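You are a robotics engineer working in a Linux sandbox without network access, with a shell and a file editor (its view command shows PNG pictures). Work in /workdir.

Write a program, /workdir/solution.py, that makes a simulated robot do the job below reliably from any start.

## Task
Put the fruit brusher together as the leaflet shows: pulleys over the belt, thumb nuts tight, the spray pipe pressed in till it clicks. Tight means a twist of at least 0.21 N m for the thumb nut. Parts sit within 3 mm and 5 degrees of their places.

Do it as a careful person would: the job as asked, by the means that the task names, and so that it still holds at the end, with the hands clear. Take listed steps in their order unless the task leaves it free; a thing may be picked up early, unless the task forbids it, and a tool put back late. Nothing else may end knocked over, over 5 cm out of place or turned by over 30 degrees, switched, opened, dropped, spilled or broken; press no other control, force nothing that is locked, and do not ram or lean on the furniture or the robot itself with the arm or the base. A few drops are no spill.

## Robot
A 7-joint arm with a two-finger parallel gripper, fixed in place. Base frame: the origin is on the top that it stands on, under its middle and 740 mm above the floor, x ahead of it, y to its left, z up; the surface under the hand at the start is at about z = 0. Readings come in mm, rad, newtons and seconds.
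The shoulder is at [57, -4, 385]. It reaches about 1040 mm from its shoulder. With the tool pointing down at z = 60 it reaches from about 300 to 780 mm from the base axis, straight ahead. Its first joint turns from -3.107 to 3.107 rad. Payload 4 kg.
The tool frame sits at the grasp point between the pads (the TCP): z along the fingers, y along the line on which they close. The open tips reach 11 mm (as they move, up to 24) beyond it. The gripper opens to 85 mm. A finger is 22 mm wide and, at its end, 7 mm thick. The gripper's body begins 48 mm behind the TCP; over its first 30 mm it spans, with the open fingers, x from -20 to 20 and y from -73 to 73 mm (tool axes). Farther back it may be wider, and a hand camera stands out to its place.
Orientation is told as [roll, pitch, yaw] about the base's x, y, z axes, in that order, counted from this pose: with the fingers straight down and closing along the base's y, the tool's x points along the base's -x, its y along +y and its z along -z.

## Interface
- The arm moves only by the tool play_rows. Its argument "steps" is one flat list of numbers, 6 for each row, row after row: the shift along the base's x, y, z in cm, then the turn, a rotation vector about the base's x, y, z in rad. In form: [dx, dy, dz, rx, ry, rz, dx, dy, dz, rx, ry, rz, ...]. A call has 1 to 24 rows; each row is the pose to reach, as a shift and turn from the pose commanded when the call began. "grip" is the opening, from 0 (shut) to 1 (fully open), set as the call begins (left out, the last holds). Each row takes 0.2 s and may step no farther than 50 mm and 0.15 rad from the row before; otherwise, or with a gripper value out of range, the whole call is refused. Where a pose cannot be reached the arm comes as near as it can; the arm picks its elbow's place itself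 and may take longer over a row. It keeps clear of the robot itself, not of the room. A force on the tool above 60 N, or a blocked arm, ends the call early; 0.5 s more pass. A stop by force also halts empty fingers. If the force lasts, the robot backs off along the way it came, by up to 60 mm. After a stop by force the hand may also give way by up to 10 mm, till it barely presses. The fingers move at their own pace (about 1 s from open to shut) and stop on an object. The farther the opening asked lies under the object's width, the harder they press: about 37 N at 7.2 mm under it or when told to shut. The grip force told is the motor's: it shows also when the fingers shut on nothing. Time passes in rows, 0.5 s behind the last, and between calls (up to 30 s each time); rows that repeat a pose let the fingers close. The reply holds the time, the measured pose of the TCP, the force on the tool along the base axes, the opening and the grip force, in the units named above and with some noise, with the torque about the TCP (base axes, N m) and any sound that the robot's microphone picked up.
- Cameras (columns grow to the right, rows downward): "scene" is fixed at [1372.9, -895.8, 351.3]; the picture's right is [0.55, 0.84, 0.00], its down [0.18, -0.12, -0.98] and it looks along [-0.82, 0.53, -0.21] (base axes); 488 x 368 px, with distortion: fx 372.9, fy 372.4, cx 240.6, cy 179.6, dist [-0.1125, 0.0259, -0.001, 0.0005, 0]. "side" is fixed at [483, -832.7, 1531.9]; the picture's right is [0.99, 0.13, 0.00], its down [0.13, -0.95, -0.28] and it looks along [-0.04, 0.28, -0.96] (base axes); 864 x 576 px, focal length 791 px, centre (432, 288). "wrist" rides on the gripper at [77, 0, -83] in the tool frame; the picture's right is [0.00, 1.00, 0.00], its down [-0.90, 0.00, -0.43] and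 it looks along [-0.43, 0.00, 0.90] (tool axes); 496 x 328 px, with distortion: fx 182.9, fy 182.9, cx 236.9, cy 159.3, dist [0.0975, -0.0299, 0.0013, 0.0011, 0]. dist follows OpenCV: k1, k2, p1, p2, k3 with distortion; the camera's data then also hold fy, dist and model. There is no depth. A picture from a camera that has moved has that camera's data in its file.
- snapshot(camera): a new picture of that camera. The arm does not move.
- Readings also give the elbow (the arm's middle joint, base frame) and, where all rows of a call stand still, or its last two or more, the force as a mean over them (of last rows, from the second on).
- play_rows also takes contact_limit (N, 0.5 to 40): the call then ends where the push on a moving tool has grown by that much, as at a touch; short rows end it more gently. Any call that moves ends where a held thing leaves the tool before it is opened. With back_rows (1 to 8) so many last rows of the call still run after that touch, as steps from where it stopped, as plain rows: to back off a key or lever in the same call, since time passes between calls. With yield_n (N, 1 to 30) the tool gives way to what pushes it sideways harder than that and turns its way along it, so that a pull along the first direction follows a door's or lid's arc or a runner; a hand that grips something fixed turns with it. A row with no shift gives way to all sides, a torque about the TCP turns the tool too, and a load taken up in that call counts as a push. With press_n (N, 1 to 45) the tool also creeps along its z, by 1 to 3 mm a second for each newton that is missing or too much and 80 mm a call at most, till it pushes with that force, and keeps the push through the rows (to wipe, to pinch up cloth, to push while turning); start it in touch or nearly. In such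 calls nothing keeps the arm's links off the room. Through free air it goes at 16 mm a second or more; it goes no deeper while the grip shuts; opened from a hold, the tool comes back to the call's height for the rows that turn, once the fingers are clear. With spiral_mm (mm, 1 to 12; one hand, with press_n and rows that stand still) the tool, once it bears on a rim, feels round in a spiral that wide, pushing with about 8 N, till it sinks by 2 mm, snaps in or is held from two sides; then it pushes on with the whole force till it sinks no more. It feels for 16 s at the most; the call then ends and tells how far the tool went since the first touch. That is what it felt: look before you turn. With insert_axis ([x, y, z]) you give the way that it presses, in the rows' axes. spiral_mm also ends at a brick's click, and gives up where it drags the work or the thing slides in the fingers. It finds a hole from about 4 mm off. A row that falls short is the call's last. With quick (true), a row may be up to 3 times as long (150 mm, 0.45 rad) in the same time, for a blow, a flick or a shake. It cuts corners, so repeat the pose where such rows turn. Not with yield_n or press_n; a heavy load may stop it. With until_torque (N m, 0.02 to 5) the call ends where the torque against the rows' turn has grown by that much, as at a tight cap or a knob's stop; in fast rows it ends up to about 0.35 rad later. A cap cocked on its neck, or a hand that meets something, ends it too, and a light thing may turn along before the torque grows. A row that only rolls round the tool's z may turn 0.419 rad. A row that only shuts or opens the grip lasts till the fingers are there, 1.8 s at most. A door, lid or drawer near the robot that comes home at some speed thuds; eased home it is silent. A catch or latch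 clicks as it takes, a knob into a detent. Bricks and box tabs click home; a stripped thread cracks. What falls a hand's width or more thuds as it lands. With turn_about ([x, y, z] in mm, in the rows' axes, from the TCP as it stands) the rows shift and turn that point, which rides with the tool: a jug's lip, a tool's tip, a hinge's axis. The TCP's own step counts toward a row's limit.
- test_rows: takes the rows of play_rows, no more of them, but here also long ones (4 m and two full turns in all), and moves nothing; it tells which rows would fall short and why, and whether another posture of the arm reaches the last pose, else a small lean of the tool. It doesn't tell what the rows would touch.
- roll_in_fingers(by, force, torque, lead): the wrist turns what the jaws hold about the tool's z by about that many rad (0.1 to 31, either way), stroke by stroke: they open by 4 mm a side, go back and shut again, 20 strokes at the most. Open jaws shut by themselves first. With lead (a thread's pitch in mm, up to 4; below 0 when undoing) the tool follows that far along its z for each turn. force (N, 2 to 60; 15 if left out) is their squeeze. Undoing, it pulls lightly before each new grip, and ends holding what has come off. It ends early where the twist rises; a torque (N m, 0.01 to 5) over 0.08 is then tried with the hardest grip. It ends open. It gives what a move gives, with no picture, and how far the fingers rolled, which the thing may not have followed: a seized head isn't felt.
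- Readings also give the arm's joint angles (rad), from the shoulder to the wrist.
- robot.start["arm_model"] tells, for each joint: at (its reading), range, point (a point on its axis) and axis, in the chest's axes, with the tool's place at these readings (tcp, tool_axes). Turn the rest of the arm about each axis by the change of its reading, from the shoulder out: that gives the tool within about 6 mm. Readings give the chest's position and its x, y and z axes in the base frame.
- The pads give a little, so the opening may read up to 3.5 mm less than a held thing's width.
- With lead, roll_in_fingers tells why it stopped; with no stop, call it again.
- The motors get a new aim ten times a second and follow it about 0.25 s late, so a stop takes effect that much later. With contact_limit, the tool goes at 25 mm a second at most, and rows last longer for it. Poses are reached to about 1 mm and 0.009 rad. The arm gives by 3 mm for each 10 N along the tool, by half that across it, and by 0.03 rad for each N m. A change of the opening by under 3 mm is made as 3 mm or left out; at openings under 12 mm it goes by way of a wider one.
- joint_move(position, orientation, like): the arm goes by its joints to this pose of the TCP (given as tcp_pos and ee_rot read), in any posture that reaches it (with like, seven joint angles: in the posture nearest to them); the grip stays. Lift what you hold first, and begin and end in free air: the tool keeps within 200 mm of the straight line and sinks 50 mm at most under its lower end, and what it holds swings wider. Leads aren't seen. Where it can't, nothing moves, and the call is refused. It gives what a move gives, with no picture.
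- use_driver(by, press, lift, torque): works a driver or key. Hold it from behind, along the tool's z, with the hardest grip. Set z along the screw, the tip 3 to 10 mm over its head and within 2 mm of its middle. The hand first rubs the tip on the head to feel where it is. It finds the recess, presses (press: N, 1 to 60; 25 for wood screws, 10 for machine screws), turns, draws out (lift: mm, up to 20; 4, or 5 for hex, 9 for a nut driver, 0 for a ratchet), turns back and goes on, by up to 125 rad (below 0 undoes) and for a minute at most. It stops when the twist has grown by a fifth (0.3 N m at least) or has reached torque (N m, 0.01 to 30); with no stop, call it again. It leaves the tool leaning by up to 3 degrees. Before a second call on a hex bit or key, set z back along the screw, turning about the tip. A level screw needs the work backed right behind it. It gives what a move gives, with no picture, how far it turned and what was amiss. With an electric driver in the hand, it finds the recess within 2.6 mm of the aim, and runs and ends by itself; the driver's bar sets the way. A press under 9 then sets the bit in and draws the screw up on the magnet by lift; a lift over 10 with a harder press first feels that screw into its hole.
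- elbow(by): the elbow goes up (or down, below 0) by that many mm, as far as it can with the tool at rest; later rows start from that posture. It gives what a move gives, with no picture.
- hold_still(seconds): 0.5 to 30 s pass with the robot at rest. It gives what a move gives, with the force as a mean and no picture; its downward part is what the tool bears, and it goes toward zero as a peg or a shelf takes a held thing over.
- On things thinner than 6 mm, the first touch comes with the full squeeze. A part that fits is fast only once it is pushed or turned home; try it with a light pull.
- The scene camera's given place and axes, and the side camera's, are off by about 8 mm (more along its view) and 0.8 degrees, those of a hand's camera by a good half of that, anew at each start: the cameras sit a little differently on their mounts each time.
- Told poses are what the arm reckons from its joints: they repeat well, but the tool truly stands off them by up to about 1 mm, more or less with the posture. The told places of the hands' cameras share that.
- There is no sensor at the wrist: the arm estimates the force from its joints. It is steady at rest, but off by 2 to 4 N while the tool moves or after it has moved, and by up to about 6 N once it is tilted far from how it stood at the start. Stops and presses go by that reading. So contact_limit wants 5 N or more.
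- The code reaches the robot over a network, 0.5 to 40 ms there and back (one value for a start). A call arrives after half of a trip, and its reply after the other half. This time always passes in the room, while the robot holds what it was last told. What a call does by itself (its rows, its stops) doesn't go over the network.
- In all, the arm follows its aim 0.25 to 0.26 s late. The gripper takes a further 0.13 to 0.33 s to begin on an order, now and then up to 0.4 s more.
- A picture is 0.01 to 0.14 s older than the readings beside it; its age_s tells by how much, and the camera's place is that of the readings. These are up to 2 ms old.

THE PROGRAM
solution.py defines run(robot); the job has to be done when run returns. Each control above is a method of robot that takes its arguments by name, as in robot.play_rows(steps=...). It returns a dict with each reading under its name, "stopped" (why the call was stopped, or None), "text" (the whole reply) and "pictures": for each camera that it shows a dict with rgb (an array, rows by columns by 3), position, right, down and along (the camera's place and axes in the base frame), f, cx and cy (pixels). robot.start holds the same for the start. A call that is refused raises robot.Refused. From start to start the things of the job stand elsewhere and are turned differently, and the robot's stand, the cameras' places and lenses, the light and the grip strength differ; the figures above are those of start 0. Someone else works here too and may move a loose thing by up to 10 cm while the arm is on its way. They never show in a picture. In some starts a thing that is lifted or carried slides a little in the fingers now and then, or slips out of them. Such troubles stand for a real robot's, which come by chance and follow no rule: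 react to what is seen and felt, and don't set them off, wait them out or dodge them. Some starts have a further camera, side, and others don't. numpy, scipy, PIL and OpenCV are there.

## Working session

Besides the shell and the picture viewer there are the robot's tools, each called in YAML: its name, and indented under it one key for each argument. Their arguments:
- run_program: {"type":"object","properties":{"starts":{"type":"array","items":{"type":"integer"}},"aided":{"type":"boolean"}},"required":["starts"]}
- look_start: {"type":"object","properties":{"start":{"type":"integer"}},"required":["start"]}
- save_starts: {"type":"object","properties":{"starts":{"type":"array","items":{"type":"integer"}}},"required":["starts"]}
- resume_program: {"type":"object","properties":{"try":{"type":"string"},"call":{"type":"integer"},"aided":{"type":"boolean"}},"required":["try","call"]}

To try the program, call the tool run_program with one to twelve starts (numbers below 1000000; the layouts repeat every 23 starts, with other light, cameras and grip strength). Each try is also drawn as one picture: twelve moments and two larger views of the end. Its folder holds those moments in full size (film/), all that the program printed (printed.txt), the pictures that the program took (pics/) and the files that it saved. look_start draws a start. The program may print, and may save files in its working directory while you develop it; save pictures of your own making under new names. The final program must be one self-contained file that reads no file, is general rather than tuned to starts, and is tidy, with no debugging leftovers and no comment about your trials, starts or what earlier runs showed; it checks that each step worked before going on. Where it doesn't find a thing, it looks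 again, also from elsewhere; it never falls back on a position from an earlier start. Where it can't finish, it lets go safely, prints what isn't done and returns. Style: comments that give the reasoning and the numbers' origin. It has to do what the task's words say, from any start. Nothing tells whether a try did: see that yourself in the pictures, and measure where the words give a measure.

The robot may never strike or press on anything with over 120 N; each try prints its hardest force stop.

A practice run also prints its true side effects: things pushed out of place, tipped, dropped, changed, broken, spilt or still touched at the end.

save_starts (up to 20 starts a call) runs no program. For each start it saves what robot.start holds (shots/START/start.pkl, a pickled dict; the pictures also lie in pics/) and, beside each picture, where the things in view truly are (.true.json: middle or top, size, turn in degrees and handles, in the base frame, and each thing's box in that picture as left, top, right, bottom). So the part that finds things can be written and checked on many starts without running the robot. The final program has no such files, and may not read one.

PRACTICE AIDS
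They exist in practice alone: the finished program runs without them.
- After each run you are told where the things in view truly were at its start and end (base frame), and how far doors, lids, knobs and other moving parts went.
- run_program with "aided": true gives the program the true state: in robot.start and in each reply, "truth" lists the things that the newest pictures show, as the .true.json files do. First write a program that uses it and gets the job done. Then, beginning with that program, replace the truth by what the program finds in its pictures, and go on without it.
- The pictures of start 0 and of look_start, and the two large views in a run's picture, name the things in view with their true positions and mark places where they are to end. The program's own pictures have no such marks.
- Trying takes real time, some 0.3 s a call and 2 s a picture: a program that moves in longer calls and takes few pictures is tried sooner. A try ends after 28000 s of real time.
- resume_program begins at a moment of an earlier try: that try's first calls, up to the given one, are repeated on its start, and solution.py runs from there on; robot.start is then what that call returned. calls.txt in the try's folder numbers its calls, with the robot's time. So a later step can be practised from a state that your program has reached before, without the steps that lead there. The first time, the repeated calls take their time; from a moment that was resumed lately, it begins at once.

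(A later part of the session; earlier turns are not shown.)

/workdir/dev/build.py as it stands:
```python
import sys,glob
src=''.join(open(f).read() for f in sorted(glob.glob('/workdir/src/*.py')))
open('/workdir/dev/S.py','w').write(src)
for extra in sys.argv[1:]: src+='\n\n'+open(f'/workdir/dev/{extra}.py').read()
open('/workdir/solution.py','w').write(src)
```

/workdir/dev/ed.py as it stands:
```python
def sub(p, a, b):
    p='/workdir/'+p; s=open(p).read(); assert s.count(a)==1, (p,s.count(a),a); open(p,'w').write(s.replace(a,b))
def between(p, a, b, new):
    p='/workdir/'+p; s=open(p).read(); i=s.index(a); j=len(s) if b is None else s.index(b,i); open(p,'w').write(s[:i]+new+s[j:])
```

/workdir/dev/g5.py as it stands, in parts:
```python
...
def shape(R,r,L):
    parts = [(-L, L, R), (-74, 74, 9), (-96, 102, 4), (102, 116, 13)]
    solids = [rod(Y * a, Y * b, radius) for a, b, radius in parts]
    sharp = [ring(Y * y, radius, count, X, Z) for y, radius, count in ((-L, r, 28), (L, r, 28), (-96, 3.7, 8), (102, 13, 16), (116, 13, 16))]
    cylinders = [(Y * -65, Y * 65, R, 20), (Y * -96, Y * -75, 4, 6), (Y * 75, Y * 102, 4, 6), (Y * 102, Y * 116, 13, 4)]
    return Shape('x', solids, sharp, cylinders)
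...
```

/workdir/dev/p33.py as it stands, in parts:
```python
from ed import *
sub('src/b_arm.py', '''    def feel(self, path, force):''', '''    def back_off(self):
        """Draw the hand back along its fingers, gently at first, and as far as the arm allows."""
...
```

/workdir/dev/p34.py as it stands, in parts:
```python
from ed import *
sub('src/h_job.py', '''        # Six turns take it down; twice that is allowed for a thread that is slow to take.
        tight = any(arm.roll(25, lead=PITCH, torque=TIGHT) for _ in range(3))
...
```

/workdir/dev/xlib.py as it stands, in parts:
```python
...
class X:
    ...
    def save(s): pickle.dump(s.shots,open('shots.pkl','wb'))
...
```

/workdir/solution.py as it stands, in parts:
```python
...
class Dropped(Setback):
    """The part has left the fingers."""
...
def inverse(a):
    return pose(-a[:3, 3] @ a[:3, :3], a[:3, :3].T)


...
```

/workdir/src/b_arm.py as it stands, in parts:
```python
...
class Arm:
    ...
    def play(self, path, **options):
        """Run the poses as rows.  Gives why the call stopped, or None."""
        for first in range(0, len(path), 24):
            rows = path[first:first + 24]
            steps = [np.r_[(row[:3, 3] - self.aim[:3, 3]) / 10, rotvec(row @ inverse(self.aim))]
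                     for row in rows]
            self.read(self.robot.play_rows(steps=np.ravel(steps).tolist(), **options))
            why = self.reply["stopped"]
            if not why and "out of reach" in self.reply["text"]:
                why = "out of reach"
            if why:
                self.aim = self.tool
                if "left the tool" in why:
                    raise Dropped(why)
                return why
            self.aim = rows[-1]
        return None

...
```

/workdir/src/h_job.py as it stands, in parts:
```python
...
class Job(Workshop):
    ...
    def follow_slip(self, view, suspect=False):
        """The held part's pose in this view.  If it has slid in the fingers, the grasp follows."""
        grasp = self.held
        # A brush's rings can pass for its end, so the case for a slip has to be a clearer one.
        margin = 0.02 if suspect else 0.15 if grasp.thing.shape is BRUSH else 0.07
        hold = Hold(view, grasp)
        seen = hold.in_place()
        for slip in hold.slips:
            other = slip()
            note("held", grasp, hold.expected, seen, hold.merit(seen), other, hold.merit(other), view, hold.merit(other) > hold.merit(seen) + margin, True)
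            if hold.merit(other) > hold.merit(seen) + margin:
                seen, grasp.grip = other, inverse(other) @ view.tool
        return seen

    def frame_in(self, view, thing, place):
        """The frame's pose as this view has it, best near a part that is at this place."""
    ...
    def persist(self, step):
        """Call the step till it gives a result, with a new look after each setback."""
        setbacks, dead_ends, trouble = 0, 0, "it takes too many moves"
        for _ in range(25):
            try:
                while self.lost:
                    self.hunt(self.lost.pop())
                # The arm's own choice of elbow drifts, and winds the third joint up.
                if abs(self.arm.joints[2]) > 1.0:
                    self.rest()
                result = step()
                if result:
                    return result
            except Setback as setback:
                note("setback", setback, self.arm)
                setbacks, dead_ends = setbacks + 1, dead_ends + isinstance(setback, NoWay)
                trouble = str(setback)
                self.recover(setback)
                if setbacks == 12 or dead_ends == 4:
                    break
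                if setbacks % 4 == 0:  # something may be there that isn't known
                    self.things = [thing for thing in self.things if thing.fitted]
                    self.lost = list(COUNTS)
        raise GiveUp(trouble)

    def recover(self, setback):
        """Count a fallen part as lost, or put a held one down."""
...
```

```bash
cd /workdir/runs; ls 055_start1392 055_start1392/film; head -5 055_start1392/calls.txt; for d in 055_*; do echo "$d: $(grep -c -i 'left the tool' $d/calls.txt) drops; $(grep -o -i -E 'snap|pop|thud|crack' $d/calls.txt | tr '\n' ' ')"; done; tail -12 055_start1392/calls.txt | cut -c1-220
```

```text
055_start1392:
calls.txt
film
film.png
pics
printed.txt
solution.py

055_start1392/film:
00_0s.png
01_41s.png
02_73s.png
03_111s.png
04_140s.png
05_205s.png
06_258s.png
07_360s.png
08_452s.png
09_747s.png
10_915s.png
11_1023s.png
1 1.3 s play_rows
2 6.7 s play_rows
3 8.1 s play_rows
4 8.1 s snapshot
5 10.4 s play_rows
055_start1392: 0 drops; snap snap snap snap snap snap snap snap snap snap snap snap snap snap snap snap snap snap snap snap snap snap snap snap snap snap snap snap snap snap snap snap snap snap snap snap snap snap snap snap snap snap snap snap snap snap snap snap snap snap snap snap snap snap snap snap snap snap snap snap snap snap snap snap snap snap snap snap snap snap snap snap snap snap snap snap snap snap snap snap snap snap snap snap snap snap snap snap snap snap snap snap snap snap snap snap snap snap snap snap snap 
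055_start1393: 0 drops; snap snap snap snap snap snap snap snap snap snap snap snap snap snap snap snap snap snap snap snap snap snap snap snap snap snap snap snap snap snap snap snap snap snap snap snap snap snap snap snap snap snap snap snap snap snap snap snap snap snap snap snap snap snap snap snap snap snap snap snap snap snap snap snap snap snap snap snap snap snap snap snap snap 
055_start1394: 0 drops; snap snap snap snap snap snap snap snap snap snap snap snap snap snap snap snap snap snap snap snap snap snap snap snap snap snap snap snap snap snap snap snap snap snap snap snap snap snap snap snap snap snap snap snap snap snap snap snap snap snap snap snap snap snap snap snap snap snap snap snap snap snap snap snap snap snap snap snap snap snap snap snap snap snap snap snap snap snap snap snap snap snap snap snap 
055_start1395: 0 drops; snap snap snap snap snap snap snap snap snap snap snap snap snap snap snap snap snap snap snap snap snap snap snap snap snap snap snap snap snap snap snap snap snap snap snap snap snap snap snap snap snap snap snap snap snap snap snap snap snap snap snap snap snap snap snap snap snap snap snap snap snap snap snap snap snap snap snap snap snap snap snap snap snap snap snap snap snap snap snap snap snap snap snap snap snap 
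055_start1396: 0 drops; snap snap snap snap snap snap snap snap snap snap snap snap snap snap snap snap snap snap snap snap snap snap snap snap snap snap snap snap snap snap snap snap snap snap snap snap snap snap snap snap snap snap snap snap snap snap snap snap snap snap snap snap snap snap snap snap snap snap snap snap snap snap snap snap snap snap snap snap snap snap snap snap snap snap snap snap snap snap snap snap snap snap 
055_start1397: 0 drops; snap snap snap snap snap snap snap snap snap snap snap snap snap snap snap snap snap snap snap snap snap snap snap snap snap snap snap snap snap snap snap snap snap snap snap snap snap snap snap snap snap snap snap snap snap snap snap snap snap snap snap snap snap snap snap snap snap snap snap snap snap snap snap snap snap snap snap snap snap snap snap snap snap snap snap snap snap snap 
055_start1398: 0 drops; snap snap snap snap snap snap snap snap snap snap snap snap snap snap snap snap snap snap snap snap snap snap snap snap snap snap snap snap snap snap snap snap snap snap snap snap snap snap snap snap snap snap snap snap snap snap snap snap snap snap snap snap snap snap snap snap snap snap snap snap snap snap snap snap snap snap snap snap snap snap 
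055_start1399: 0 drops; snap snap snap snap snap snap snap snap snap snap snap snap snap snap snap snap snap snap snap snap snap snap snap snap snap snap snap snap snap snap snap snap snap snap snap snap snap snap snap snap snap snap snap snap snap snap snap snap snap snap snap snap snap snap snap snap snap snap snap snap snap snap snap snap snap snap snap snap snap snap snap 
055_start1400: 0 drops; snap snap snap snap snap snap snap snap snap snap snap snap snap snap snap snap snap snap snap snap snap snap snap snap snap snap snap snap snap snap snap snap snap snap snap snap snap snap snap snap snap snap snap snap snap snap snap snap snap snap snap snap snap snap snap snap snap snap snap snap snap snap snap snap snap snap snap snap snap snap snap snap snap snap snap snap snap 
055_start1401: 0 drops; snap snap snap snap snap snap snap snap snap snap snap snap snap snap snap snap snap snap snap snap snap snap snap snap snap snap snap snap snap snap snap snap snap snap snap snap snap snap snap snap snap snap snap snap snap snap snap snap snap snap snap snap snap snap snap snap snap snap snap snap snap snap snap snap snap snap snap snap snap snap snap snap snap snap snap snap snap snap snap snap snap snap snap snap snap snap 
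055_start1402: 0 drops; snap snap snap snap snap snap snap snap snap snap snap snap snap snap snap snap snap snap snap snap snap snap snap snap snap snap snap snap snap snap snap snap snap snap snap snap snap snap snap snap snap snap snap snap snap snap snap snap snap snap snap snap snap snap snap snap snap snap snap snap snap snap snap snap snap snap snap snap snap snap 
055_start1610: 0 drops; snap snap snap snap snap snap snap snap snap snap snap snap snap snap snap snap snap snap snap snap snap snap snap snap snap snap snap snap snap snap snap snap snap snap snap snap snap snap snap snap snap snap snap snap snap snap snap snap snap snap snap snap snap snap snap snap snap snap snap snap snap snap snap snap snap snap snap snap snap snap snap snap snap snap snap snap snap snap snap snap snap snap snap 
389 1005.1 s play_rows
390 1006.3 s play_rows
391 1008.0 s play_rows
392 1009.4 s play_rows
393 1012.5 s play_rows
394 1015.9 s play_rows
395 1017.2 s play_rows
396 1018.2 s play_rows
397 1020.0 s play_rows
398 1020.0 s snapshot
399 1021.8 s play_rows
400 1022.8 s joint_move
```

View /workdir/runs/055_start1392/film.png

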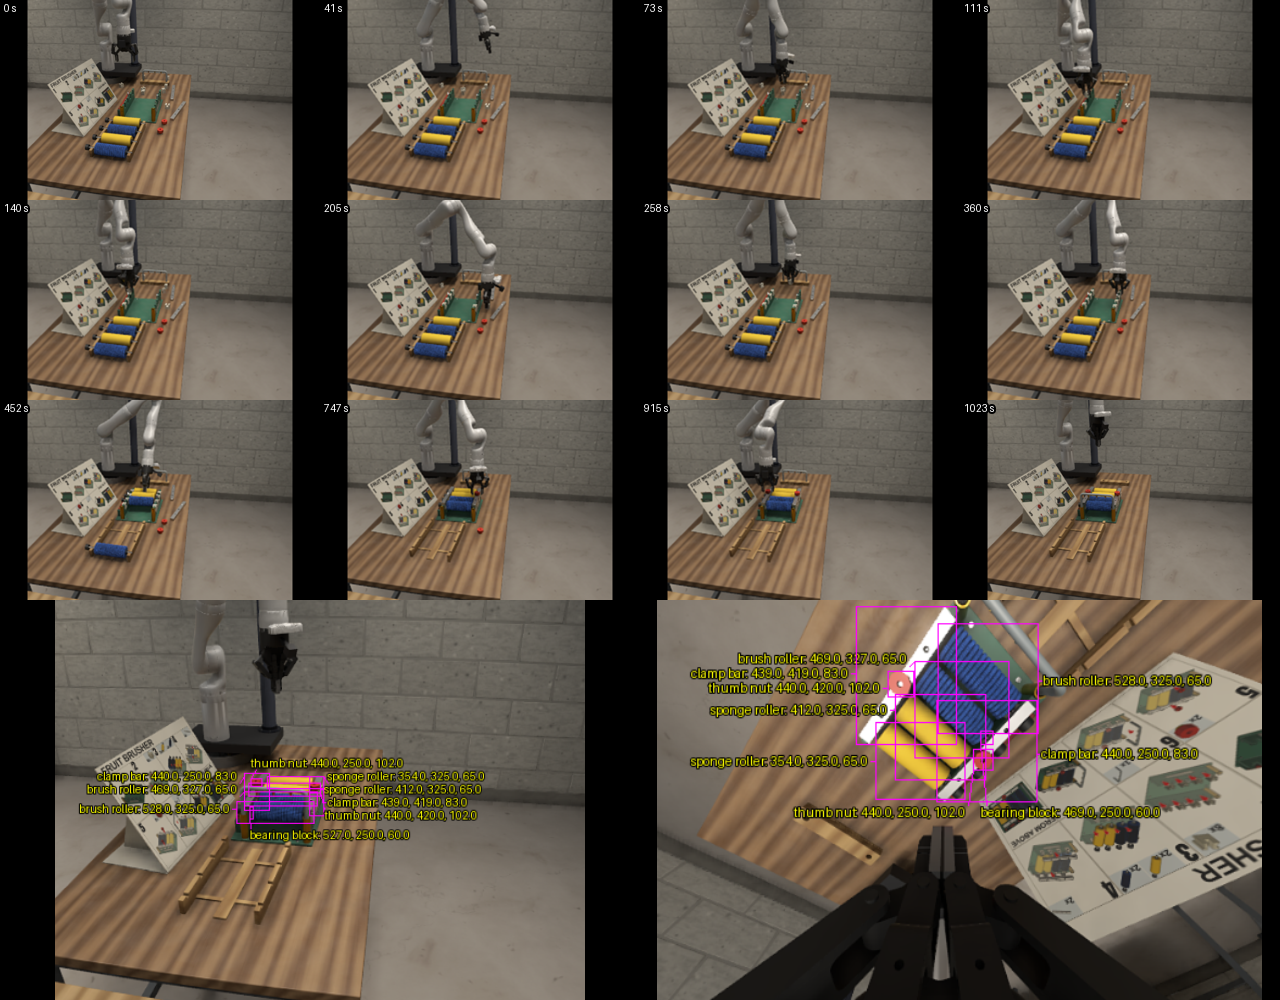

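```bash
cd /workdir; cat > dev/ends.py <<'EOF'
import sys, glob
from PIL import Image, ImageDraw
ds = sorted(glob.glob(f'/workdir/runs/{sys.argv[1]}_start*'))
W, H = 420, 300
out = Image.new('RGB', (W * 4, H * ((len(ds) + 3) // 4)))
for i, d in enumerate(ds):
    im = Image.open(sorted(glob.glob(d + '/film/*.png'))[-1]).convert('RGB')
    import numpy as np
    a = np.asarray(im).astype(int)
    m = (a[..., 2] - a[..., 0] > 35) & (a[..., 2] - a[..., 1] > 25)
    ys, xs = np.nonzero(m)
    cx, cy = (np.median(xs), np.median(ys)) if len(xs) else (im.width / 2, im.height / 2)
    w = im.width * 0.42; h = w * H / W
    c = im.crop((int(cx - w / 2), int(cy - h / 2 - 10), int(cx + w / 2), int(cy + h / 2 - 10))).resize((W, H), Image.LANCZOS)
    ImageDraw.Draw(c).text((4, 4), d.split('start')[-1], fill='white')
    out.paste(c, (W * (i % 4), H * (i // 4)))
out.save('/workdir/v/ends.png')
EOF
python dev/ends.py 055
```

```text
(no output)
```

View /workdir/v/ends.png

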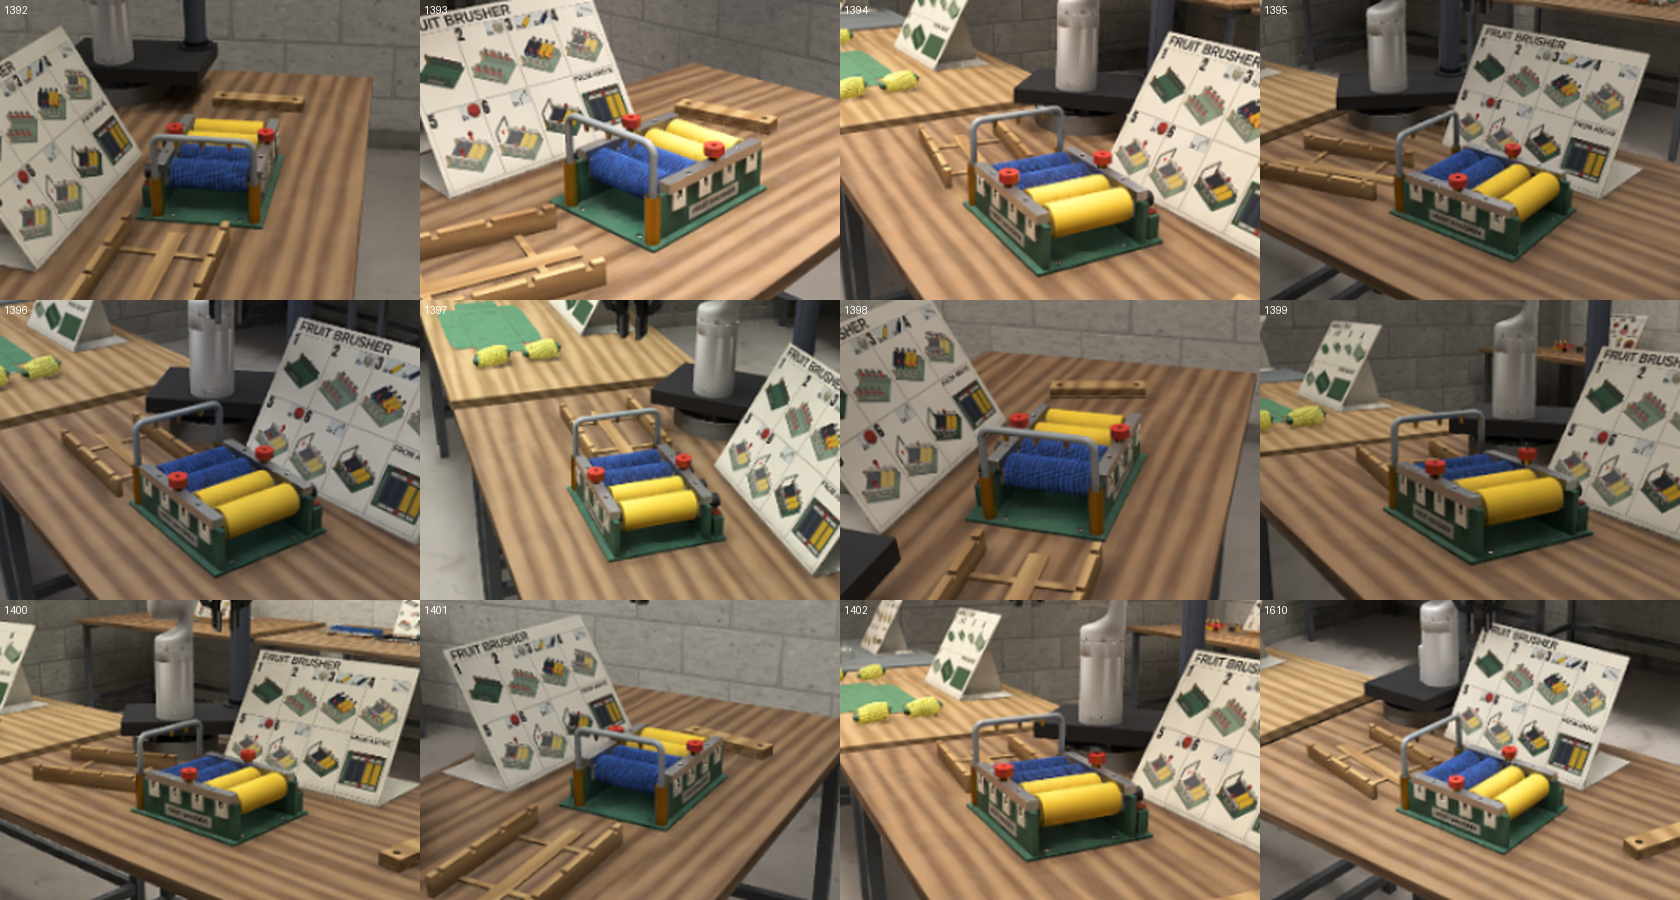

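```bash
cd /workdir/dev; cp /workdir/solution.py /workdir/dev/solution_055.py; cat > p35.py <<'EOF'
from ed import sub
sub('src/h_job.py', '''                trouble = str(setback)
                self.recover(setback)
''', '''                trouble = str(setback)
                print(f"Setback: {trouble}")
                self.recover(setback)
''')
sub('src/h_job.py', '''                seen, grasp.grip = other, inverse(other) @ view.tool
        return seen
''', '''                seen, grasp.grip = other, inverse(other) @ view.tool
                print(f"A {grasp.thing.shape.name} has shifted in the fingers; allowing for that")
        return seen
''')
sub('src/b_arm.py', '''                    raise Dropped(why)
''', '''                    raise Dropped("a part has slipped out of the fingers")
''')
EOF
python p35.py && python build.py && python final.py && diff solution_055.py ../solution.py
```

```text
2545 lines; longest 100
unused def run
366c366
<                     raise Dropped(why)
---
>                     raise Dropped("a part has slipped out of the fingers")
2250a2251
>                 print(f"A {grasp.thing.shape.name} has shifted in the fingers; allowing for that")
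2432a2434
>                 print(f"Setback: {trouble}")
```

run_program:
  starts: [1611,1612,1613,1614,1615,1616,1617,1618,1619,1620,1621,1622]

```text
start 1611: the program ran to its end; ended at 912 s after 316 calls; force stops 0; side effects: none; picture: runs/056_start1611/film.png
truly, at the start (base frame, mm): bearing block middle [583.0, 310.0, 15.0], turned -65.0 degrees; bearing block middle [671.0, 10.0, 15.0], turned -152.0 degrees; bearing block middle [790.0, 19.0, 15.0], turned 159.0 degrees; bearing block middle [723.0, 326.0, 15.0], turned -125.0 degrees; bearing block middle [805.0, 200.0, 15.0], turned -176.0 degrees; bearing block middle [707.0, 173.0, 15.0], turned 138.0 degrees; bearing block middle [664.0, 390.0, 15.0], turned 57.0 degrees; bearing block middle [667.0, 315.0, 15.0], turned 166.0 degrees; brush roller middle [336.0, -128.0, 33.0], turned 50.0 degrees; brush roller middle [236.0, -248.0, 33.0], turned 50.0 degrees; sponge roller middle [385.0, -68.0, 33.0], turned 50.0 degrees; sponge roller middle [286.0, -188.0, 33.0], turned 50.0 degrees; clamp bar middle [665.0, -57.0, 8.0], turned 47.0 degrees; clamp bar middle [858.0, 160.0, 8.0], turned -133.0 degrees; thumb nut middle [759.0, -34.0, 12.0], turned 32.0 degrees; thumb nut middle [512.0, -217.0, 12.0], turned -168.0 degrees
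truly, at the end (base frame, mm): bearing block middle [564.0, 210.0, 60.0], turned -135.0 degrees; bearing block middle [561.0, -34.0, 60.0], turned 44.0 degrees; bearing block middle [684.0, 90.0, 60.0], turned -135.0 degrees; bearing block middle [642.0, 49.0, 60.0], turned -135.0 degrees; bearing block middle [602.0, 7.0, 60.0], turned -135.0 degrees; bearing block middle [523.0, 169.0, 60.0], turned -135.0 degrees; bearing block middle [441.0, 87.0, 60.0], turned 44.0 degrees; bearing block middle [482.0, 128.0, 60.0], turned -135.0 degrees; brush roller middle [534.0, 75.0, 65.0], turned 45.0 degrees; brush roller middle [493.0, 34.0, 65.0], turned 45.0 degrees; sponge roller middle [575.0, 116.0, 65.0], turned 44.0 degrees; sponge roller middle [616.0, 157.0, 65.0], turned 45.0 degrees; clamp bar middle [502.0, 149.0, 83.0], turned 45.0 degrees; clamp bar middle [622.0, 29.0, 83.0], turned -135.0 degrees; thumb nut middle [502.0, 148.0, 102.0], turned -4.0 degrees; thumb nut middle [622.0, 28.0, 102.0], turned 176.0 degrees
The fruit brusher is put together.

start 1612: the program ran to its end; ended at 1016 s after 383 calls; force stops 0; side effects: none; picture: runs/056_start1612/film.png
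truly, at the start (base frame, mm): bearing block middle [584.0, 306.0, 15.0], turned 98.0 degrees; bearing block middle [537.0, 268.0, 15.0], turned -74.0 degrees; bearing block middle [515.0, 329.0, 15.0], turned -150.0 degrees; bearing block middle [658.0, 189.0, 15.0], turned 111.0 degrees; bearing block middle [852.0, 431.0, 15.0], turned 17.0 degrees; bearing block middle [815.0, 173.0, 15.0], turned -60.0 degrees; bearing block middle [372.0, 193.0, 15.0], turned -88.0 degrees; bearing block middle [620.0, 240.0, 15.0], turned 27.0 degrees; brush roller middle [325.0, -174.0, 33.0], turned 43.0 degrees; brush roller middle [211.0, -280.0, 33.0], turned 43.0 degrees; sponge roller middle [381.0, -120.0, 33.0], turned 43.0 degrees; sponge roller middle [268.0, -227.0, 33.0], turned 43.0 degrees; clamp bar middle [643.0, -13.0, 8.0], turned -124.0 degrees; clamp bar middle [719.0, 304.0, 8.0], turned -42.0 degrees; thumb nut middle [226.0, 29.0, 12.0], turned -55.0 degrees; thumb nut middle [525.0, -120.0, 12.0], turned 178.0 degrees
truly, at the end (base frame, mm): bearing block middle [410.0, 128.0, 60.0], turned 45.0 degrees; bearing block middle [573.0, 49.0, 60.0], turned -135.0 degrees; bearing block middle [452.0, 169.0, 60.0], turned -135.0 degrees; bearing block middle [614.0, 90.0, 60.0], turned -135.0 degrees; bearing block middle [490.0, -33.0, 60.0], turned 45.0 degrees; bearing block middle [531.0, 8.0, 60.0], turned -134.0 degrees; bearing block middle [493.0, 210.0, 60.0], turned -135.0 degrees; bearing block middle [370.0, 87.0, 60.0], turned 45.0 degrees; brush roller middle [423.0, 34.0, 65.0], turned 45.0 degrees; brush roller middle [464.0, 75.0, 65.0], turned 45.0 degrees; sponge roller middle [546.0, 157.0, 65.0], turned 45.0 degrees; sponge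 roller middle [504.0, 117.0, 65.0], turned 45.0 degrees; clamp bar middle [432.0, 148.0, 83.0], turned -135.0 degrees; clamp bar middle [552.0, 28.0, 83.0], turned 45.0 degrees; thumb nut middle [431.0, 148.0, 102.0], turned -49.0 degrees; thumb nut middle [552.0, 28.0, 102.0], turned 169.0 degrees
Setback: the fingers missed a bearing block
A bearing block has shifted in the fingers; allowing for that
Setback: a bearing block lies otherwise than planned
The fruit brusher is put together.

start 1613: the program ran to its end; ended at 1014 s after 352 calls; force stops 0; side effects: none; picture: runs/056_start1613/film.png
truly, at the start (base frame, mm): bearing block middle [497.0, 273.0, 15.0], turned 65.0 degrees; bearing block middle [648.0, 206.0, 15.0], turned -19.0 degrees; bearing block middle [735.0, 232.0, 15.0], turned -16.0 degrees; bearing block middle [596.0, -110.0, 15.0], turned -99.0 degrees; bearing block middle [582.0, 349.0, 15.0], turned -116.0 degrees; bearing block middle [600.0, 273.0, 15.0], turned 20.0 degrees; bearing block middle [743.0, 172.0, 15.0], turned 138.0 degrees; bearing block middle [644.0, 103.0, 15.0], turned 170.0 degrees; brush roller middle [219.0, -182.0, 33.0], turned 63.0 degrees; brush roller middle [148.0, -320.0, 33.0], turned 63.0 degrees; sponge roller middle [255.0, -113.0, 33.0], turned 63.0 degrees; sponge roller middle [183.0, -251.0, 33.0], turned 63.0 degrees; clamp bar middle [668.0, -128.0, 8.0], turned -139.0 degrees; clamp bar middle [761.0, 78.0, 8.0], turned 43.0 degrees; thumb nut middle [339.0, 145.0, 12.0], turned 172.0 degrees; thumb nut middle [483.0, -256.0, 12.0], turned -63.0 degrees
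truly, at the end (base frame, mm): bearing block middle [493.0, 140.0, 60.0], turned 45.0 degrees; bearing block middle [572.0, -23.0, 60.0], turned 45.0 degrees; bearing block middle [490.0, -104.0, 60.0], turned 45.0 degrees; bearing block middle [452.0, 98.0, 60.0], turned 45.0 degrees; bearing block middle [613.0, 19.0, 60.0], turned -135.0 degrees; bearing block middle [370.0, 16.0, 60.0], turned 44.0 degrees; bearing block middle [531.0, -64.0, 60.0], turned -135.0 degrees; bearing block middle [411.0, 57.0, 60.0], turned -135.0 degrees; brush roller middle [423.0, -37.0, 65.0], turned 45.0 degrees; brush roller middle [465.0, 2.0, 65.0], turned 45.0 degrees; sponge roller middle [546.0, 86.0, 65.0], turned 45.0 degrees; sponge roller middle [505.0, 45.0, 65.0], turned 45.0 degrees; clamp bar middle [432.0, 77.0, 83.0], turned -135.0 degrees; clamp bar middle [551.0, -43.0, 83.0], turned 45.0 degrees; thumb nut middle [552.0, -43.0, 102.0], turned 130.0 degrees; thumb nut middle [431.0, 78.0, 102.0], turned -54.0 degrees
Setback: a part has slipped out of the fingers
Setback: the fingers missed a bearing block
A sponge roller has shifted in the fingers; allowing for that
Setback: a sponge roller has slid too far in the fingers
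A sponge roller has shifted in the fingers; allowing for that
Setback: a spray pipe lies otherwise than planned
The fruit brusher is put together.

start 1614: the program ran to its end; ended at 904 s after 310 calls; force stops 0; side effects: none; picture: runs/056_start1614/film.png
truly, at the start (base frame, mm): bearing block middle [634.0, 285.0, 15.0], turned 119.0 degrees; bearing block middle [780.0, 224.0, 15.0], turned -152.0 degrees; bearing block middle [715.0, 284.0, 15.0], turned 18.0 degrees; bearing block middle [720.0, 17.0, 15.0], turned 54.0 degrees; bearing block middle [439.0, 297.0, 15.0], turned 131.0 degrees; bearing block middle [851.0, 144.0, 15.0], turned 110.0 degrees; bearing block middle [681.0, 229.0, 15.0], turned 153.0 degrees; bearing block middle [603.0, 326.0, 15.0], turned 75.0 degrees; brush roller middle [283.0, -113.0, 33.0], turned 51.0 degrees; brush roller middle [184.0, -234.0, 33.0], turned 51.0 degrees; sponge roller middle [333.0, -53.0, 33.0], turned 51.0 degrees; sponge roller middle [233.0, -174.0, 33.0], turned 51.0 degrees; clamp bar middle [542.0, -65.0, 8.0], turned -136.0 degrees; clamp bar middle [743.0, 116.0, 8.0], turned 43.0 degrees; thumb nut middle [520.0, -175.0, 12.0], turned 130.0 degrees; thumb nut middle [411.0, -214.0, 12.0], turned 55.0 degrees
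truly, at the end (base frame, mm): bearing block middle [411.0, 128.0, 60.0], turned -135.0 degrees; bearing block middle [532.0, 8.0, 60.0], turned -135.0 degrees; bearing block middle [573.0, 48.0, 60.0], turned 45.0 degrees; bearing block middle [370.0, 87.0, 60.0], turned 45.0 degrees; bearing block middle [493.0, 210.0, 60.0], turned -135.0 degrees; bearing block middle [490.0, -33.0, 60.0], turned -135.0 degrees; bearing block middle [614.0, 90.0, 60.0], turned -135.0 degrees; bearing block middle [452.0, 168.0, 60.0], turned 45.0 degrees; brush roller middle [423.0, 35.0, 65.0], turned 45.0 degrees; brush roller middle [464.0, 75.0, 65.0], turned 45.0 degrees; sponge roller middle [546.0, 157.0, 65.0], turned 45.0 degrees; sponge roller middle [506.0, 114.0, 65.0], turned 46.0 degrees; clamp bar middle [552.0, 28.0, 83.0], turned -135.0 degrees; clamp bar middle [432.0, 149.0, 83.0], turned 45.0 degrees; thumb nut middle [431.0, 148.0, 102.0], turned 131.0 degrees; thumb nut middle [552.0, 28.0, 102.0], turned 29.0 degrees
A bearing block has shifted in the fingers; allowing for that
A bearing block has shifted in the fingers; allowing for that
Setback: a clamp bar is not where it was
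The fruit brusher is put together.

start 1615: the program ran to its end; ended at 866 s after 305 calls; force stops 0; side effects: none; picture: runs/056_start1615/film.png
truly, at the start (base frame, mm): bearing block middle [637.0, 149.0, 15.0], turned -139.0 degrees; bearing block middle [694.0, 82.0, 15.0], turned -34.0 degrees; bearing block middle [831.0, 47.0, 15.0], turned 44.0 degrees; bearing block middle [780.0, 229.0, 15.0], turned 114.0 degrees; bearing block middle [655.0, 216.0, 15.0], turned 159.0 degrees; bearing block middle [661.0, -138.0, 15.0], turned -150.0 degrees; bearing block middle [424.0, 172.0, 15.0], turned -14.0 degrees; bearing block middle [563.0, 279.0, 15.0], turned 52.0 degrees; brush roller middle [226.0, -149.0, 33.0], turned 34.0 degrees; brush roller middle [96.0, -236.0, 33.0], turned 34.0 degrees; sponge roller middle [291.0, -106.0, 33.0], turned 34.0 degrees; sponge roller middle [161.0, -192.0, 33.0], turned 34.0 degrees; clamp bar middle [594.0, -127.0, 8.0], turned 47.0 degrees; clamp bar middle [771.0, 64.0, 8.0], turned 46.0 degrees; thumb nut middle [296.0, -366.0, 12.0], turned -16.0 degrees; thumb nut middle [421.0, -260.0, 12.0], turned 161.0 degrees
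truly, at the end (base frame, mm): bearing block middle [411.0, 58.0, 60.0], turned -135.0 degrees; bearing block middle [572.0, -22.0, 60.0], turned 45.0 degrees; bearing block middle [531.0, -63.0, 60.0], turned 45.0 degrees; bearing block middle [490.0, -104.0, 60.0], turned -135.0 degrees; bearing block middle [613.0, 19.0, 60.0], turned -135.0 degrees; bearing block middle [370.0, 16.0, 60.0], turned -135.0 degrees; bearing block middle [493.0, 139.0, 60.0], turned 45.0 degrees; bearing block middle [451.0, 98.0, 60.0], turned 45.0 degrees; brush roller middle [463.0, 5.0, 65.0], turned 45.0 degrees; brush roller middle [423.0, -37.0, 65.0], turned 45.0 degrees; sponge roller middle [505.0, 46.0, 65.0], turned 45.0 degrees; sponge roller middle [546.0, 86.0, 65.0], turned 45.0 degrees; clamp bar middle [431.0, 77.0, 83.0], turned 45.0 degrees; clamp bar middle [551.0, -43.0, 83.0], turned 45.0 degrees; thumb nut middle [552.0, -43.0, 102.0], turned -3.0 degrees; thumb nut middle [431.0, 78.0, 102.0], turned 177.0 degrees
Setback: a bearing block is not where it was
The fruit brusher is put together.

start 1616: the program ran to its end; ended at 974 s after 350 calls; force stops 0; side effects: none; picture: runs/056_start1616/film.png
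truly, at the start (base frame, mm): bearing block middle [893.0, 312.0, 15.0], turned 138.0 degrees; bearing block middle [708.0, 58.0, 15.0], turned -76.0 degrees; bearing block middle [777.0, 36.0, 15.0], turned -110.0 degrees; bearing block middle [751.0, -9.0, 15.0], turned -159.0 degrees; bearing block middle [638.0, -38.0, 15.0], turned -43.0 degrees; bearing block middle [423.0, 205.0, 15.0], turned -80.0 degrees; bearing block middle [618.0, 131.0, 15.0], turned -114.0 degrees; bearing block middle [607.0, 185.0, 15.0], turned 132.0 degrees; brush roller middle [197.0, -158.0, 33.0], turned 40.0 degrees; brush roller middle [77.0, -258.0, 33.0], turned 40.0 degrees; sponge roller middle [257.0, -107.0, 33.0], turned 40.0 degrees; sponge roller middle [137.0, -208.0, 33.0], turned 40.0 degrees; clamp bar middle [498.0, -174.0, 8.0], turned 44.0 degrees; clamp bar middle [892.0, 140.0, 8.0], turned -127.0 degrees; thumb nut middle [615.0, -167.0, 12.0], turned -1.0 degrees; thumb nut middle [361.0, -229.0, 12.0], turned -60.0 degrees
truly, at the end (base frame, mm): bearing block middle [490.0, -104.0, 60.0], turned -135.0 degrees; bearing block middle [613.0, 19.0, 60.0], turned 45.0 degrees; bearing block middle [531.0, -63.0, 60.0], turned -135.0 degrees; bearing block middle [572.0, -22.0, 60.0], turned -135.0 degrees; bearing block middle [370.0, 17.0, 60.0], turned 45.0 degrees; bearing block middle [492.0, 139.0, 60.0], turned -135.0 degrees; bearing block middle [452.0, 98.0, 60.0], turned -135.0 degrees; bearing block middle [411.0, 57.0, 60.0], turned -135.0 degrees; brush roller middle [423.0, -37.0, 65.0], turned 45.0 degrees; brush roller middle [463.0, 4.0, 65.0], turned 45.0 degrees; sponge roller middle [546.0, 86.0, 65.0], turned 45.0 degrees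; sponge roller middle [504.0, 45.0, 65.0], turned 45.0 degrees; clamp bar middle [430.0, 77.0, 83.0], turned 45.0 degrees; clamp bar middle [551.0, -43.0, 83.0], turned -135.0 degrees; thumb nut middle [431.0, 78.0, 102.0], turned -7.0 degrees; thumb nut middle [552.0, -43.0, 102.0], turned -51.0 degrees
A brush roller has shifted in the fingers; allowing for that
Setback: a part has slipped out of the fingers
A sponge roller has shifted in the fingers; allowing for that
Setback: a sponge roller has slid too far in the fingers
A sponge roller has shifted in the fingers; allowing for that
The fruit brusher is put together.

start 1617: the program ran to its end; ended at 1084 s after 423 calls; force stops 0; side effects: none; picture: runs/056_start1617/film.png
truly, at the start (base frame, mm): bearing block middle [735.0, 220.0, 15.0], turned -176.0 degrees; bearing block middle [775.0, 33.0, 15.0], turned 157.0 degrees; bearing block middle [655.0, 368.0, 15.0], turned 15.0 degrees; bearing block middle [503.0, 380.0, 15.0], turned 58.0 degrees; bearing block middle [717.0, 471.0, 15.0], turned -26.0 degrees; bearing block middle [729.0, 374.0, 15.0], turned 168.0 degrees; bearing block middle [426.0, 276.0, 15.0], turned 143.0 degrees; bearing block middle [630.0, 297.0, 15.0], turned 109.0 degrees; brush roller middle [379.0, -93.0, 33.0], turned 40.0 degrees; brush roller middle [260.0, -194.0, 33.0], turned 40.0 degrees; sponge roller middle [438.0, -43.0, 33.0], turned 40.0 degrees; sponge roller middle [320.0, -144.0, 33.0], turned 40.0 degrees; clamp bar middle [637.0, 27.0, 8.0], turned 48.0 degrees; clamp bar middle [848.0, 181.0, 8.0], turned 32.0 degrees; thumb nut middle [394.0, -289.0, 12.0], turned 78.0 degrees; thumb nut middle [546.0, -162.0, 12.0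], turned 171.0 degrees
truly, at the end (base frame, mm): bearing block middle [441.0, 158.0, 60.0], turned -135.0 degrees; bearing block middle [684.0, 161.0, 60.0], turned -135.0 degrees; bearing block middle [602.0, 78.0, 60.0], turned 45.0 degrees; bearing block middle [523.0, 240.0, 60.0], turned 45.0 degrees; bearing block middle [560.0, 37.0, 60.0], turned -135.0 degrees; bearing block middle [643.0, 119.0, 60.0], turned -135.0 degrees; bearing block middle [564.0, 281.0, 60.0], turned -135.0 degrees; bearing block middle [481.0, 199.0, 60.0], turned 45.0 degrees; brush roller middle [493.0, 105.0, 65.0], turned 45.0 degrees; brush roller middle [535.0, 145.0, 65.0], turned 45.0 degrees; sponge roller middle [575.0, 187.0, 65.0], turned 45.0 degrees; sponge roller middle [617.0, 228.0, 65.0], turned 45.0 degrees; clamp bar middle [502.0, 219.0, 83.0], turned 45.0 degrees; clamp bar middle [621.0, 99.0, 83.0], turned 45.0 degrees; thumb nut middle [622.0, 99.0, 102.0], turned 86.0 degrees; thumb nut middle [502.0, 219.0, 102.0], turned 129.0 degrees
Setback: a part has slipped out of the fingers
A clamp bar has shifted in the fingers; allowing for that
Setback: a part has slipped out of the fingers
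Setback: a thumb nut lies otherwise than planned
A spray pipe has shifted in the fingers; allowing for that
The fruit brusher is put together.

start 1618: the program ran to its end; ended at 880 s after 313 calls; force stops 0; side effects: none; picture: runs/056_start1618/film.png
truly, at the start (base frame, mm): bearing block middle [591.0, 201.0, 15.0], turned 175.0 degrees; bearing block middle [592.0, 285.0, 15.0], turned -107.0 degrees; bearing block middle [834.0, 47.0, 15.0], turned 56.0 degrees; bearing block middle [692.0, 0.0, 15.0], turned 88.0 degrees; bearing block middle [635.0, 225.0, 15.0], turned 150.0 degrees; bearing block middle [601.0, 360.0, 15.0], turned 113.0 degrees; bearing block middle [459.0, 211.0, 15.0], turned 154.0 degrees; bearing block middle [945.0, 225.0, 15.0], turned -77.0 degrees; brush roller middle [247.0, -184.0, 33.0], turned 56.0 degrees; brush roller middle [159.0, -313.0, 33.0], turned 56.0 degrees; sponge roller middle [290.0, -119.0, 33.0], turned 56.0 degrees; sponge roller middle [203.0, -248.0, 33.0], turned 56.0 degrees; clamp bar middle [584.0, -112.0, 8.0], turned 57.0 degrees; clamp bar middle [733.0, 143.0, 8.0], turned -10.0 degrees; thumb nut middle [391.0, -283.0, 12.0], turned -175.0 degrees; thumb nut middle [695.0, -112.0, 12.0], turned 64.0 degrees
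truly, at the end (base frame, mm): bearing block middle [452.0, 99.0, 60.0], turned -135.0 degrees; bearing block middle [410.0, 57.0, 60.0], turned -135.0 degrees; bearing block middle [532.0, -63.0, 60.0], turned 46.0 degrees; bearing block middle [613.0, 20.0, 60.0], turned 45.0 degrees; bearing block middle [370.0, 17.0, 60.0], turned -135.0 degrees; bearing block middle [572.0, -21.0, 60.0], turned 45.0 degrees; bearing block middle [493.0, 139.0, 60.0], turned -135.0 degrees; bearing block middle [490.0, -104.0, 60.0], turned -135.0 degrees; brush roller middle [422.0, -37.0, 65.0], turned 45.0 degrees; brush roller middle [463.0, 6.0, 65.0], turned 45.0 degrees; sponge roller middle [506.0, 45.0, 65.0], turned 45.0 degrees; sponge roller middle [546.0, 86.0, 65.0], turned 45.0 degrees; clamp bar middle [431.0, 78.0, 83.0], turned 45.0 degrees; clamp bar middle [551.0, -42.0, 83.0], turned 45.0 degrees; thumb nut middle [552.0, -42.0, 102.0], turned 177.0 degrees; thumb nut middle [431.0, 78.0, 102.0], turned 44.0 degrees
A bearing block has shifted in the fingers; allowing for that
The fruit brusher is put together.

start 1619: the program ran to its end; ended at 953 s after 354 calls; force stops 0; side effects: none; picture: runs/056_start1619/film.png
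truly, at the start (base frame, mm): bearing block middle [412.0, 434.0, 15.0], turned -180.0 degrees; bearing block middle [168.0, 317.0, 15.0], turned -97.0 degrees; bearing block middle [-87.0, 421.0, 15.0], turned -147.0 degrees; bearing block middle [221.0, 339.0, 15.0], turned 159.0 degrees; bearing block middle [219.0, 206.0, 15.0], turned -114.0 degrees; bearing block middle [223.0, 149.0, 15.0], turned 178.0 degrees; bearing block middle [124.0, 333.0, 15.0], turned 117.0 degrees; bearing block middle [55.0, 328.0, 15.0], turned -47.0 degrees; brush roller middle [706.0, 265.0, 33.0], turned -165.0 degrees; brush roller middle [857.0, 305.0, 33.0], turned -165.0 degrees; sponge roller middle [630.0, 245.0, 33.0], turned -165.0 degrees; sponge roller middle [781.0, 285.0, 33.0], turned -165.0 degrees; clamp bar middle [490.0, 526.0, 8.0], turned 4.0 degrees; clamp bar middle [196.0, 487.0, 8.0], turned -173.0 degrees; thumb nut middle [427.0, 106.0, 12.0], turned -161.0 degrees; thumb nut middle [587.0, 454.0, 12.0], turned -56.0 degrees
truly, at the end (base frame, mm): bearing block middle [361.0, 370.0, 60.0], turned -180.0 degrees; bearing block middle [361.0, 200.0, 60.0], turned -180.0 degrees; bearing block middle [419.0, 370.0, 60.0], turned -1.0 degrees; bearing block middle [478.0, 370.0, 60.0], turned 180.0 degrees; bearing block middle [303.0, 370.0, 60.0], turned 0.0 degrees; bearing block middle [477.0, 200.0, 60.0], turned 180.0 degrees; bearing block middle [303.0, 200.0, 60.0], turned 1.0 degrees; bearing block middle [419.0, 199.0, 60.0], turned 180.0 degrees; brush roller middle [419.0, 275.0, 65.0], turned 180.0 degrees; brush roller middle [478.0, 274.0, 65.0], turned 180.0 degrees; sponge roller middle [361.0, 277.0, 65.0], turned -180.0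 degrees; sponge roller middle [303.0, 274.0, 65.0], turned -180.0 degrees; clamp bar middle [390.0, 370.0, 83.0], turned 0.0 degrees; clamp bar middle [389.0, 199.0, 83.0], turned -180.0 degrees; thumb nut middle [390.0, 370.0, 102.0], turned 172.0 degrees; thumb nut middle [390.0, 200.0, 102.0], turned -95.0 degrees
The fruit brusher is put together.

start 1620: the program ran to its end; ended at 904 s after 316 calls; force stops 0; side effects: none; picture: runs/056_start1620/film.png
truly, at the start (base frame, mm): bearing block middle [666.0, 276.0, 15.0], turned 87.0 degrees; bearing block middle [542.0, 286.0, 15.0], turned 26.0 degrees; bearing block middle [696.0, 356.0, 15.0], turned -83.0 degrees; bearing block middle [940.0, 147.0, 15.0], turned 54.0 degrees; bearing block middle [823.0, 275.0, 15.0], turned -179.0 degrees; bearing block middle [686.0, 228.0, 15.0], turned -91.0 degrees; bearing block middle [623.0, 322.0, 15.0], turned 3.0 degrees; bearing block middle [431.0, 199.0, 15.0], turned 107.0 degrees; brush roller middle [328.0, -101.0, 33.0], turned 36.0 degrees; brush roller middle [202.0, -194.0, 33.0], turned 36.0 degrees; sponge roller middle [391.0, -55.0, 33.0], turned 36.0 degrees; sponge roller middle [265.0, -148.0, 33.0], turned 36.0 degrees; clamp bar middle [683.0, -41.0, 8.0], turned 50.0 degrees; clamp bar middle [792.0, 110.0, 8.0], turned 140.0 degrees; thumb nut middle [526.0, -144.0, 12.0], turned -71.0 degrees; thumb nut middle [462.0, -196.0, 12.0], turned 4.0 degrees
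truly, at the end (base frame, mm): bearing block middle [441.0, 87.0, 60.0], turned 45.0 degrees; bearing block middle [523.0, 169.0, 60.0], turned 45.0 degrees; bearing block middle [643.0, 49.0, 60.0], turned -135.0 degrees; bearing block middle [560.0, -33.0, 60.0], turned 45.0 degrees; bearing block middle [602.0, 8.0, 60.0], turned -135.0 degrees; bearing block middle [684.0, 90.0, 60.0], turned -135.0 degrees; bearing block middle [482.0, 128.0, 60.0], turned 45.0 degrees; bearing block middle [564.0, 210.0, 60.0], turned 45.0 degrees; brush roller middle [492.0, 34.0, 65.0], turned 45.0 degrees; brush roller middle [534.0, 75.0, 65.0], turned 45.0 degrees; sponge roller middle [575.0, 116.0, 65.0], turned 45.0 degrees; sponge roller middle [617.0, 158.0, 65.0], turned 45.0 degrees; clamp bar middle [502.0, 148.0, 83.0], turned 45.0 degrees; clamp bar middle [622.0, 29.0, 83.0], turned -135.0 degrees; thumb nut middle [502.0, 148.0, 102.0], turned -96.0 degrees; thumb nut middle [622.0, 28.0, 102.0], turned -8.0 degrees
Setback: a bearing block is not where it was
A bearing block has shifted in the fingers; allowing for that
A brush roller has shifted in the fingers; allowing for that
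The fruit brusher is put together.

start 1621: the program ran to its end; ended at 917 s after 329 calls; force stops 0; side effects: none; picture: runs/056_start1621/film.png
truly, at the start (base frame, mm): bearing block middle [763.0, -142.0, 15.0], turned 60.0 degrees; bearing block middle [600.0, -145.0, 15.0], turned 112.0 degrees; bearing block middle [794.0, -279.0, 15.0], turned -99.0 degrees; bearing block middle [734.0, -365.0, 15.0], turned -5.0 degrees; bearing block middle [701.0, -217.0, 15.0], turned 135.0 degrees; bearing block middle [584.0, -81.0, 15.0], turned 155.0 degrees; bearing block middle [716.0, -81.0, 15.0], turned -135.0 degrees; bearing block middle [481.0, -88.0, 15.0], turned -154.0 degrees; brush roller middle [173.0, -238.0, 33.0], turned 5.0 degrees; brush roller middle [17.0, -251.0, 33.0], turned 5.0 degrees; sponge roller middle [250.0, -231.0, 33.0], turned 5.0 degrees; sponge roller middle [95.0, -244.0, 33.0], turned 5.0 degrees; clamp bar middle [450.0, -392.0, 8.0], turned 15.0 degrees; clamp bar middle [687.0, -464.0, 8.0], turned 7.0 degrees; thumb nut middle [483.0, -476.0, 12.0], turned -6.0 degrees; thumb nut middle [84.0, -405.0, 12.0], turned 149.0 degrees
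truly, at the end (base frame, mm): bearing block middle [547.0, -320.0, 60.0], turned 0.0 degrees; bearing block middle [431.0, -321.0, 60.0], turned -180.0 degrees; bearing block middle [373.0, -320.0, 60.0], turned 0.0 degrees; bearing block middle [489.0, -320.0, 60.0], turned 1.0 degrees; bearing block middle [373.0, -150.0, 60.0], turned -180.0 degrees; bearing block middle [489.0, -150.0, 60.0], turned -179.0 degrees; bearing block middle [431.0, -150.0, 60.0], turned -180.0 degrees; bearing block middle [547.0, -150.0, 60.0], turned -180.0 degrees; brush roller middle [431.0, -226.0, 65.0], turned 0.0 degrees; brush roller middle [374.0, -225.0, 65.0], turned 0.0 degrees; sponge roller middle [547.0, -225.0, 65.0], turned 0.0 degrees; sponge roller middle [489.0, -225.0, 65.0], turned 1.0 degrees; clamp bar middle [460.0, -149.0, 83.0], turned 0.0 degrees; clamp bar middle [461.0, -319.0, 83.0], turned 0.0 degrees; thumb nut middle [460.0, -150.0, 102.0], turned -3.0 degrees; thumb nut middle [460.0, -320.0, 102.0], turned 174.0 degrees
Setback: the fingers missed a bearing block
The fruit brusher is put together.

start 1622: the program ran to its end; ended at 974 s after 361 calls; force stops 0; side effects: none; picture: runs/056_start1622/film.png
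truly, at the start (base frame, mm): bearing block middle [199.0, 425.0, 15.0], turned -153.0 degrees; bearing block middle [248.0, 295.0, 15.0], turned -175.0 degrees; bearing block middle [127.0, 433.0, 15.0], turned 0.0 degrees; bearing block middle [201.0, 286.0, 15.0], turned 143.0 degrees; bearing block middle [-31.0, 425.0, 15.0], turned 164.0 degrees; bearing block middle [152.0, 119.0, 15.0], turned 150.0 degrees; bearing block middle [417.0, 477.0, 15.0], turned 86.0 degrees; bearing block middle [-30.0, 240.0, 15.0], turned 18.0 degrees; brush roller middle [727.0, 284.0, 33.0], turned 178.0 degrees; brush roller middle [883.0, 278.0, 33.0], turned 178.0 degrees; sponge roller middle [650.0, 287.0, 33.0], turned 178.0 degrees; sponge roller middle [805.0, 281.0, 33.0], turned 178.0 degrees; clamp bar middle [446.0, 545.0, 8.0], turned 165.0 degrees; clamp bar middle [206.0, 488.0, 8.0], turned -177.0 degrees; thumb nut middle [676.0, 472.0, 12.0], turned 124.0 degrees; thumb nut middle [592.0, 481.0, 12.0], turned -67.0 degrees
truly, at the end (base frame, mm): bearing block middle [528.0, 420.0, 60.0], turned 180.0 degrees; bearing block middle [469.0, 250.0, 60.0], turned -180.0 degrees; bearing block middle [353.0, 250.0, 60.0], turned 0.0 degrees; bearing block middle [528.0, 250.0, 60.0], turned 0.0 degrees; bearing block middle [411.0, 250.0, 60.0], turned 0.0 degrees; bearing block middle [412.0, 420.0, 60.0], turned -180.0 degrees; bearing block middle [470.0, 420.0, 60.0], turned 0.0 degrees; bearing block middle [353.0, 420.0, 60.0], turned -180.0 degrees; brush roller middle [470.0, 325.0, 65.0], turned 180.0 degrees; brush roller middle [528.0, 325.0, 65.0], turned 180.0 degrees; sponge roller middle [412.0, 324.0, 65.0], turned 180.0 degrees; sponge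 roller middle [354.0, 325.0, 65.0], turned -180.0 degrees; clamp bar middle [440.0, 420.0, 83.0], turned -180.0 degrees; clamp bar middle [439.0, 249.0, 83.0], turned -180.0 degrees; thumb nut middle [440.0, 250.0, 102.0], turned 84.0 degrees; thumb nut middle [440.0, 420.0, 102.0], turned -97.0 degrees
A bearing block has shifted in the fingers; allowing for that
Setback: there is no way to carry a sponge roller
The fruit brusher is put together.
```

```bash
cd /workdir; python dev/ends.py 056
```

```text
(no output)
```

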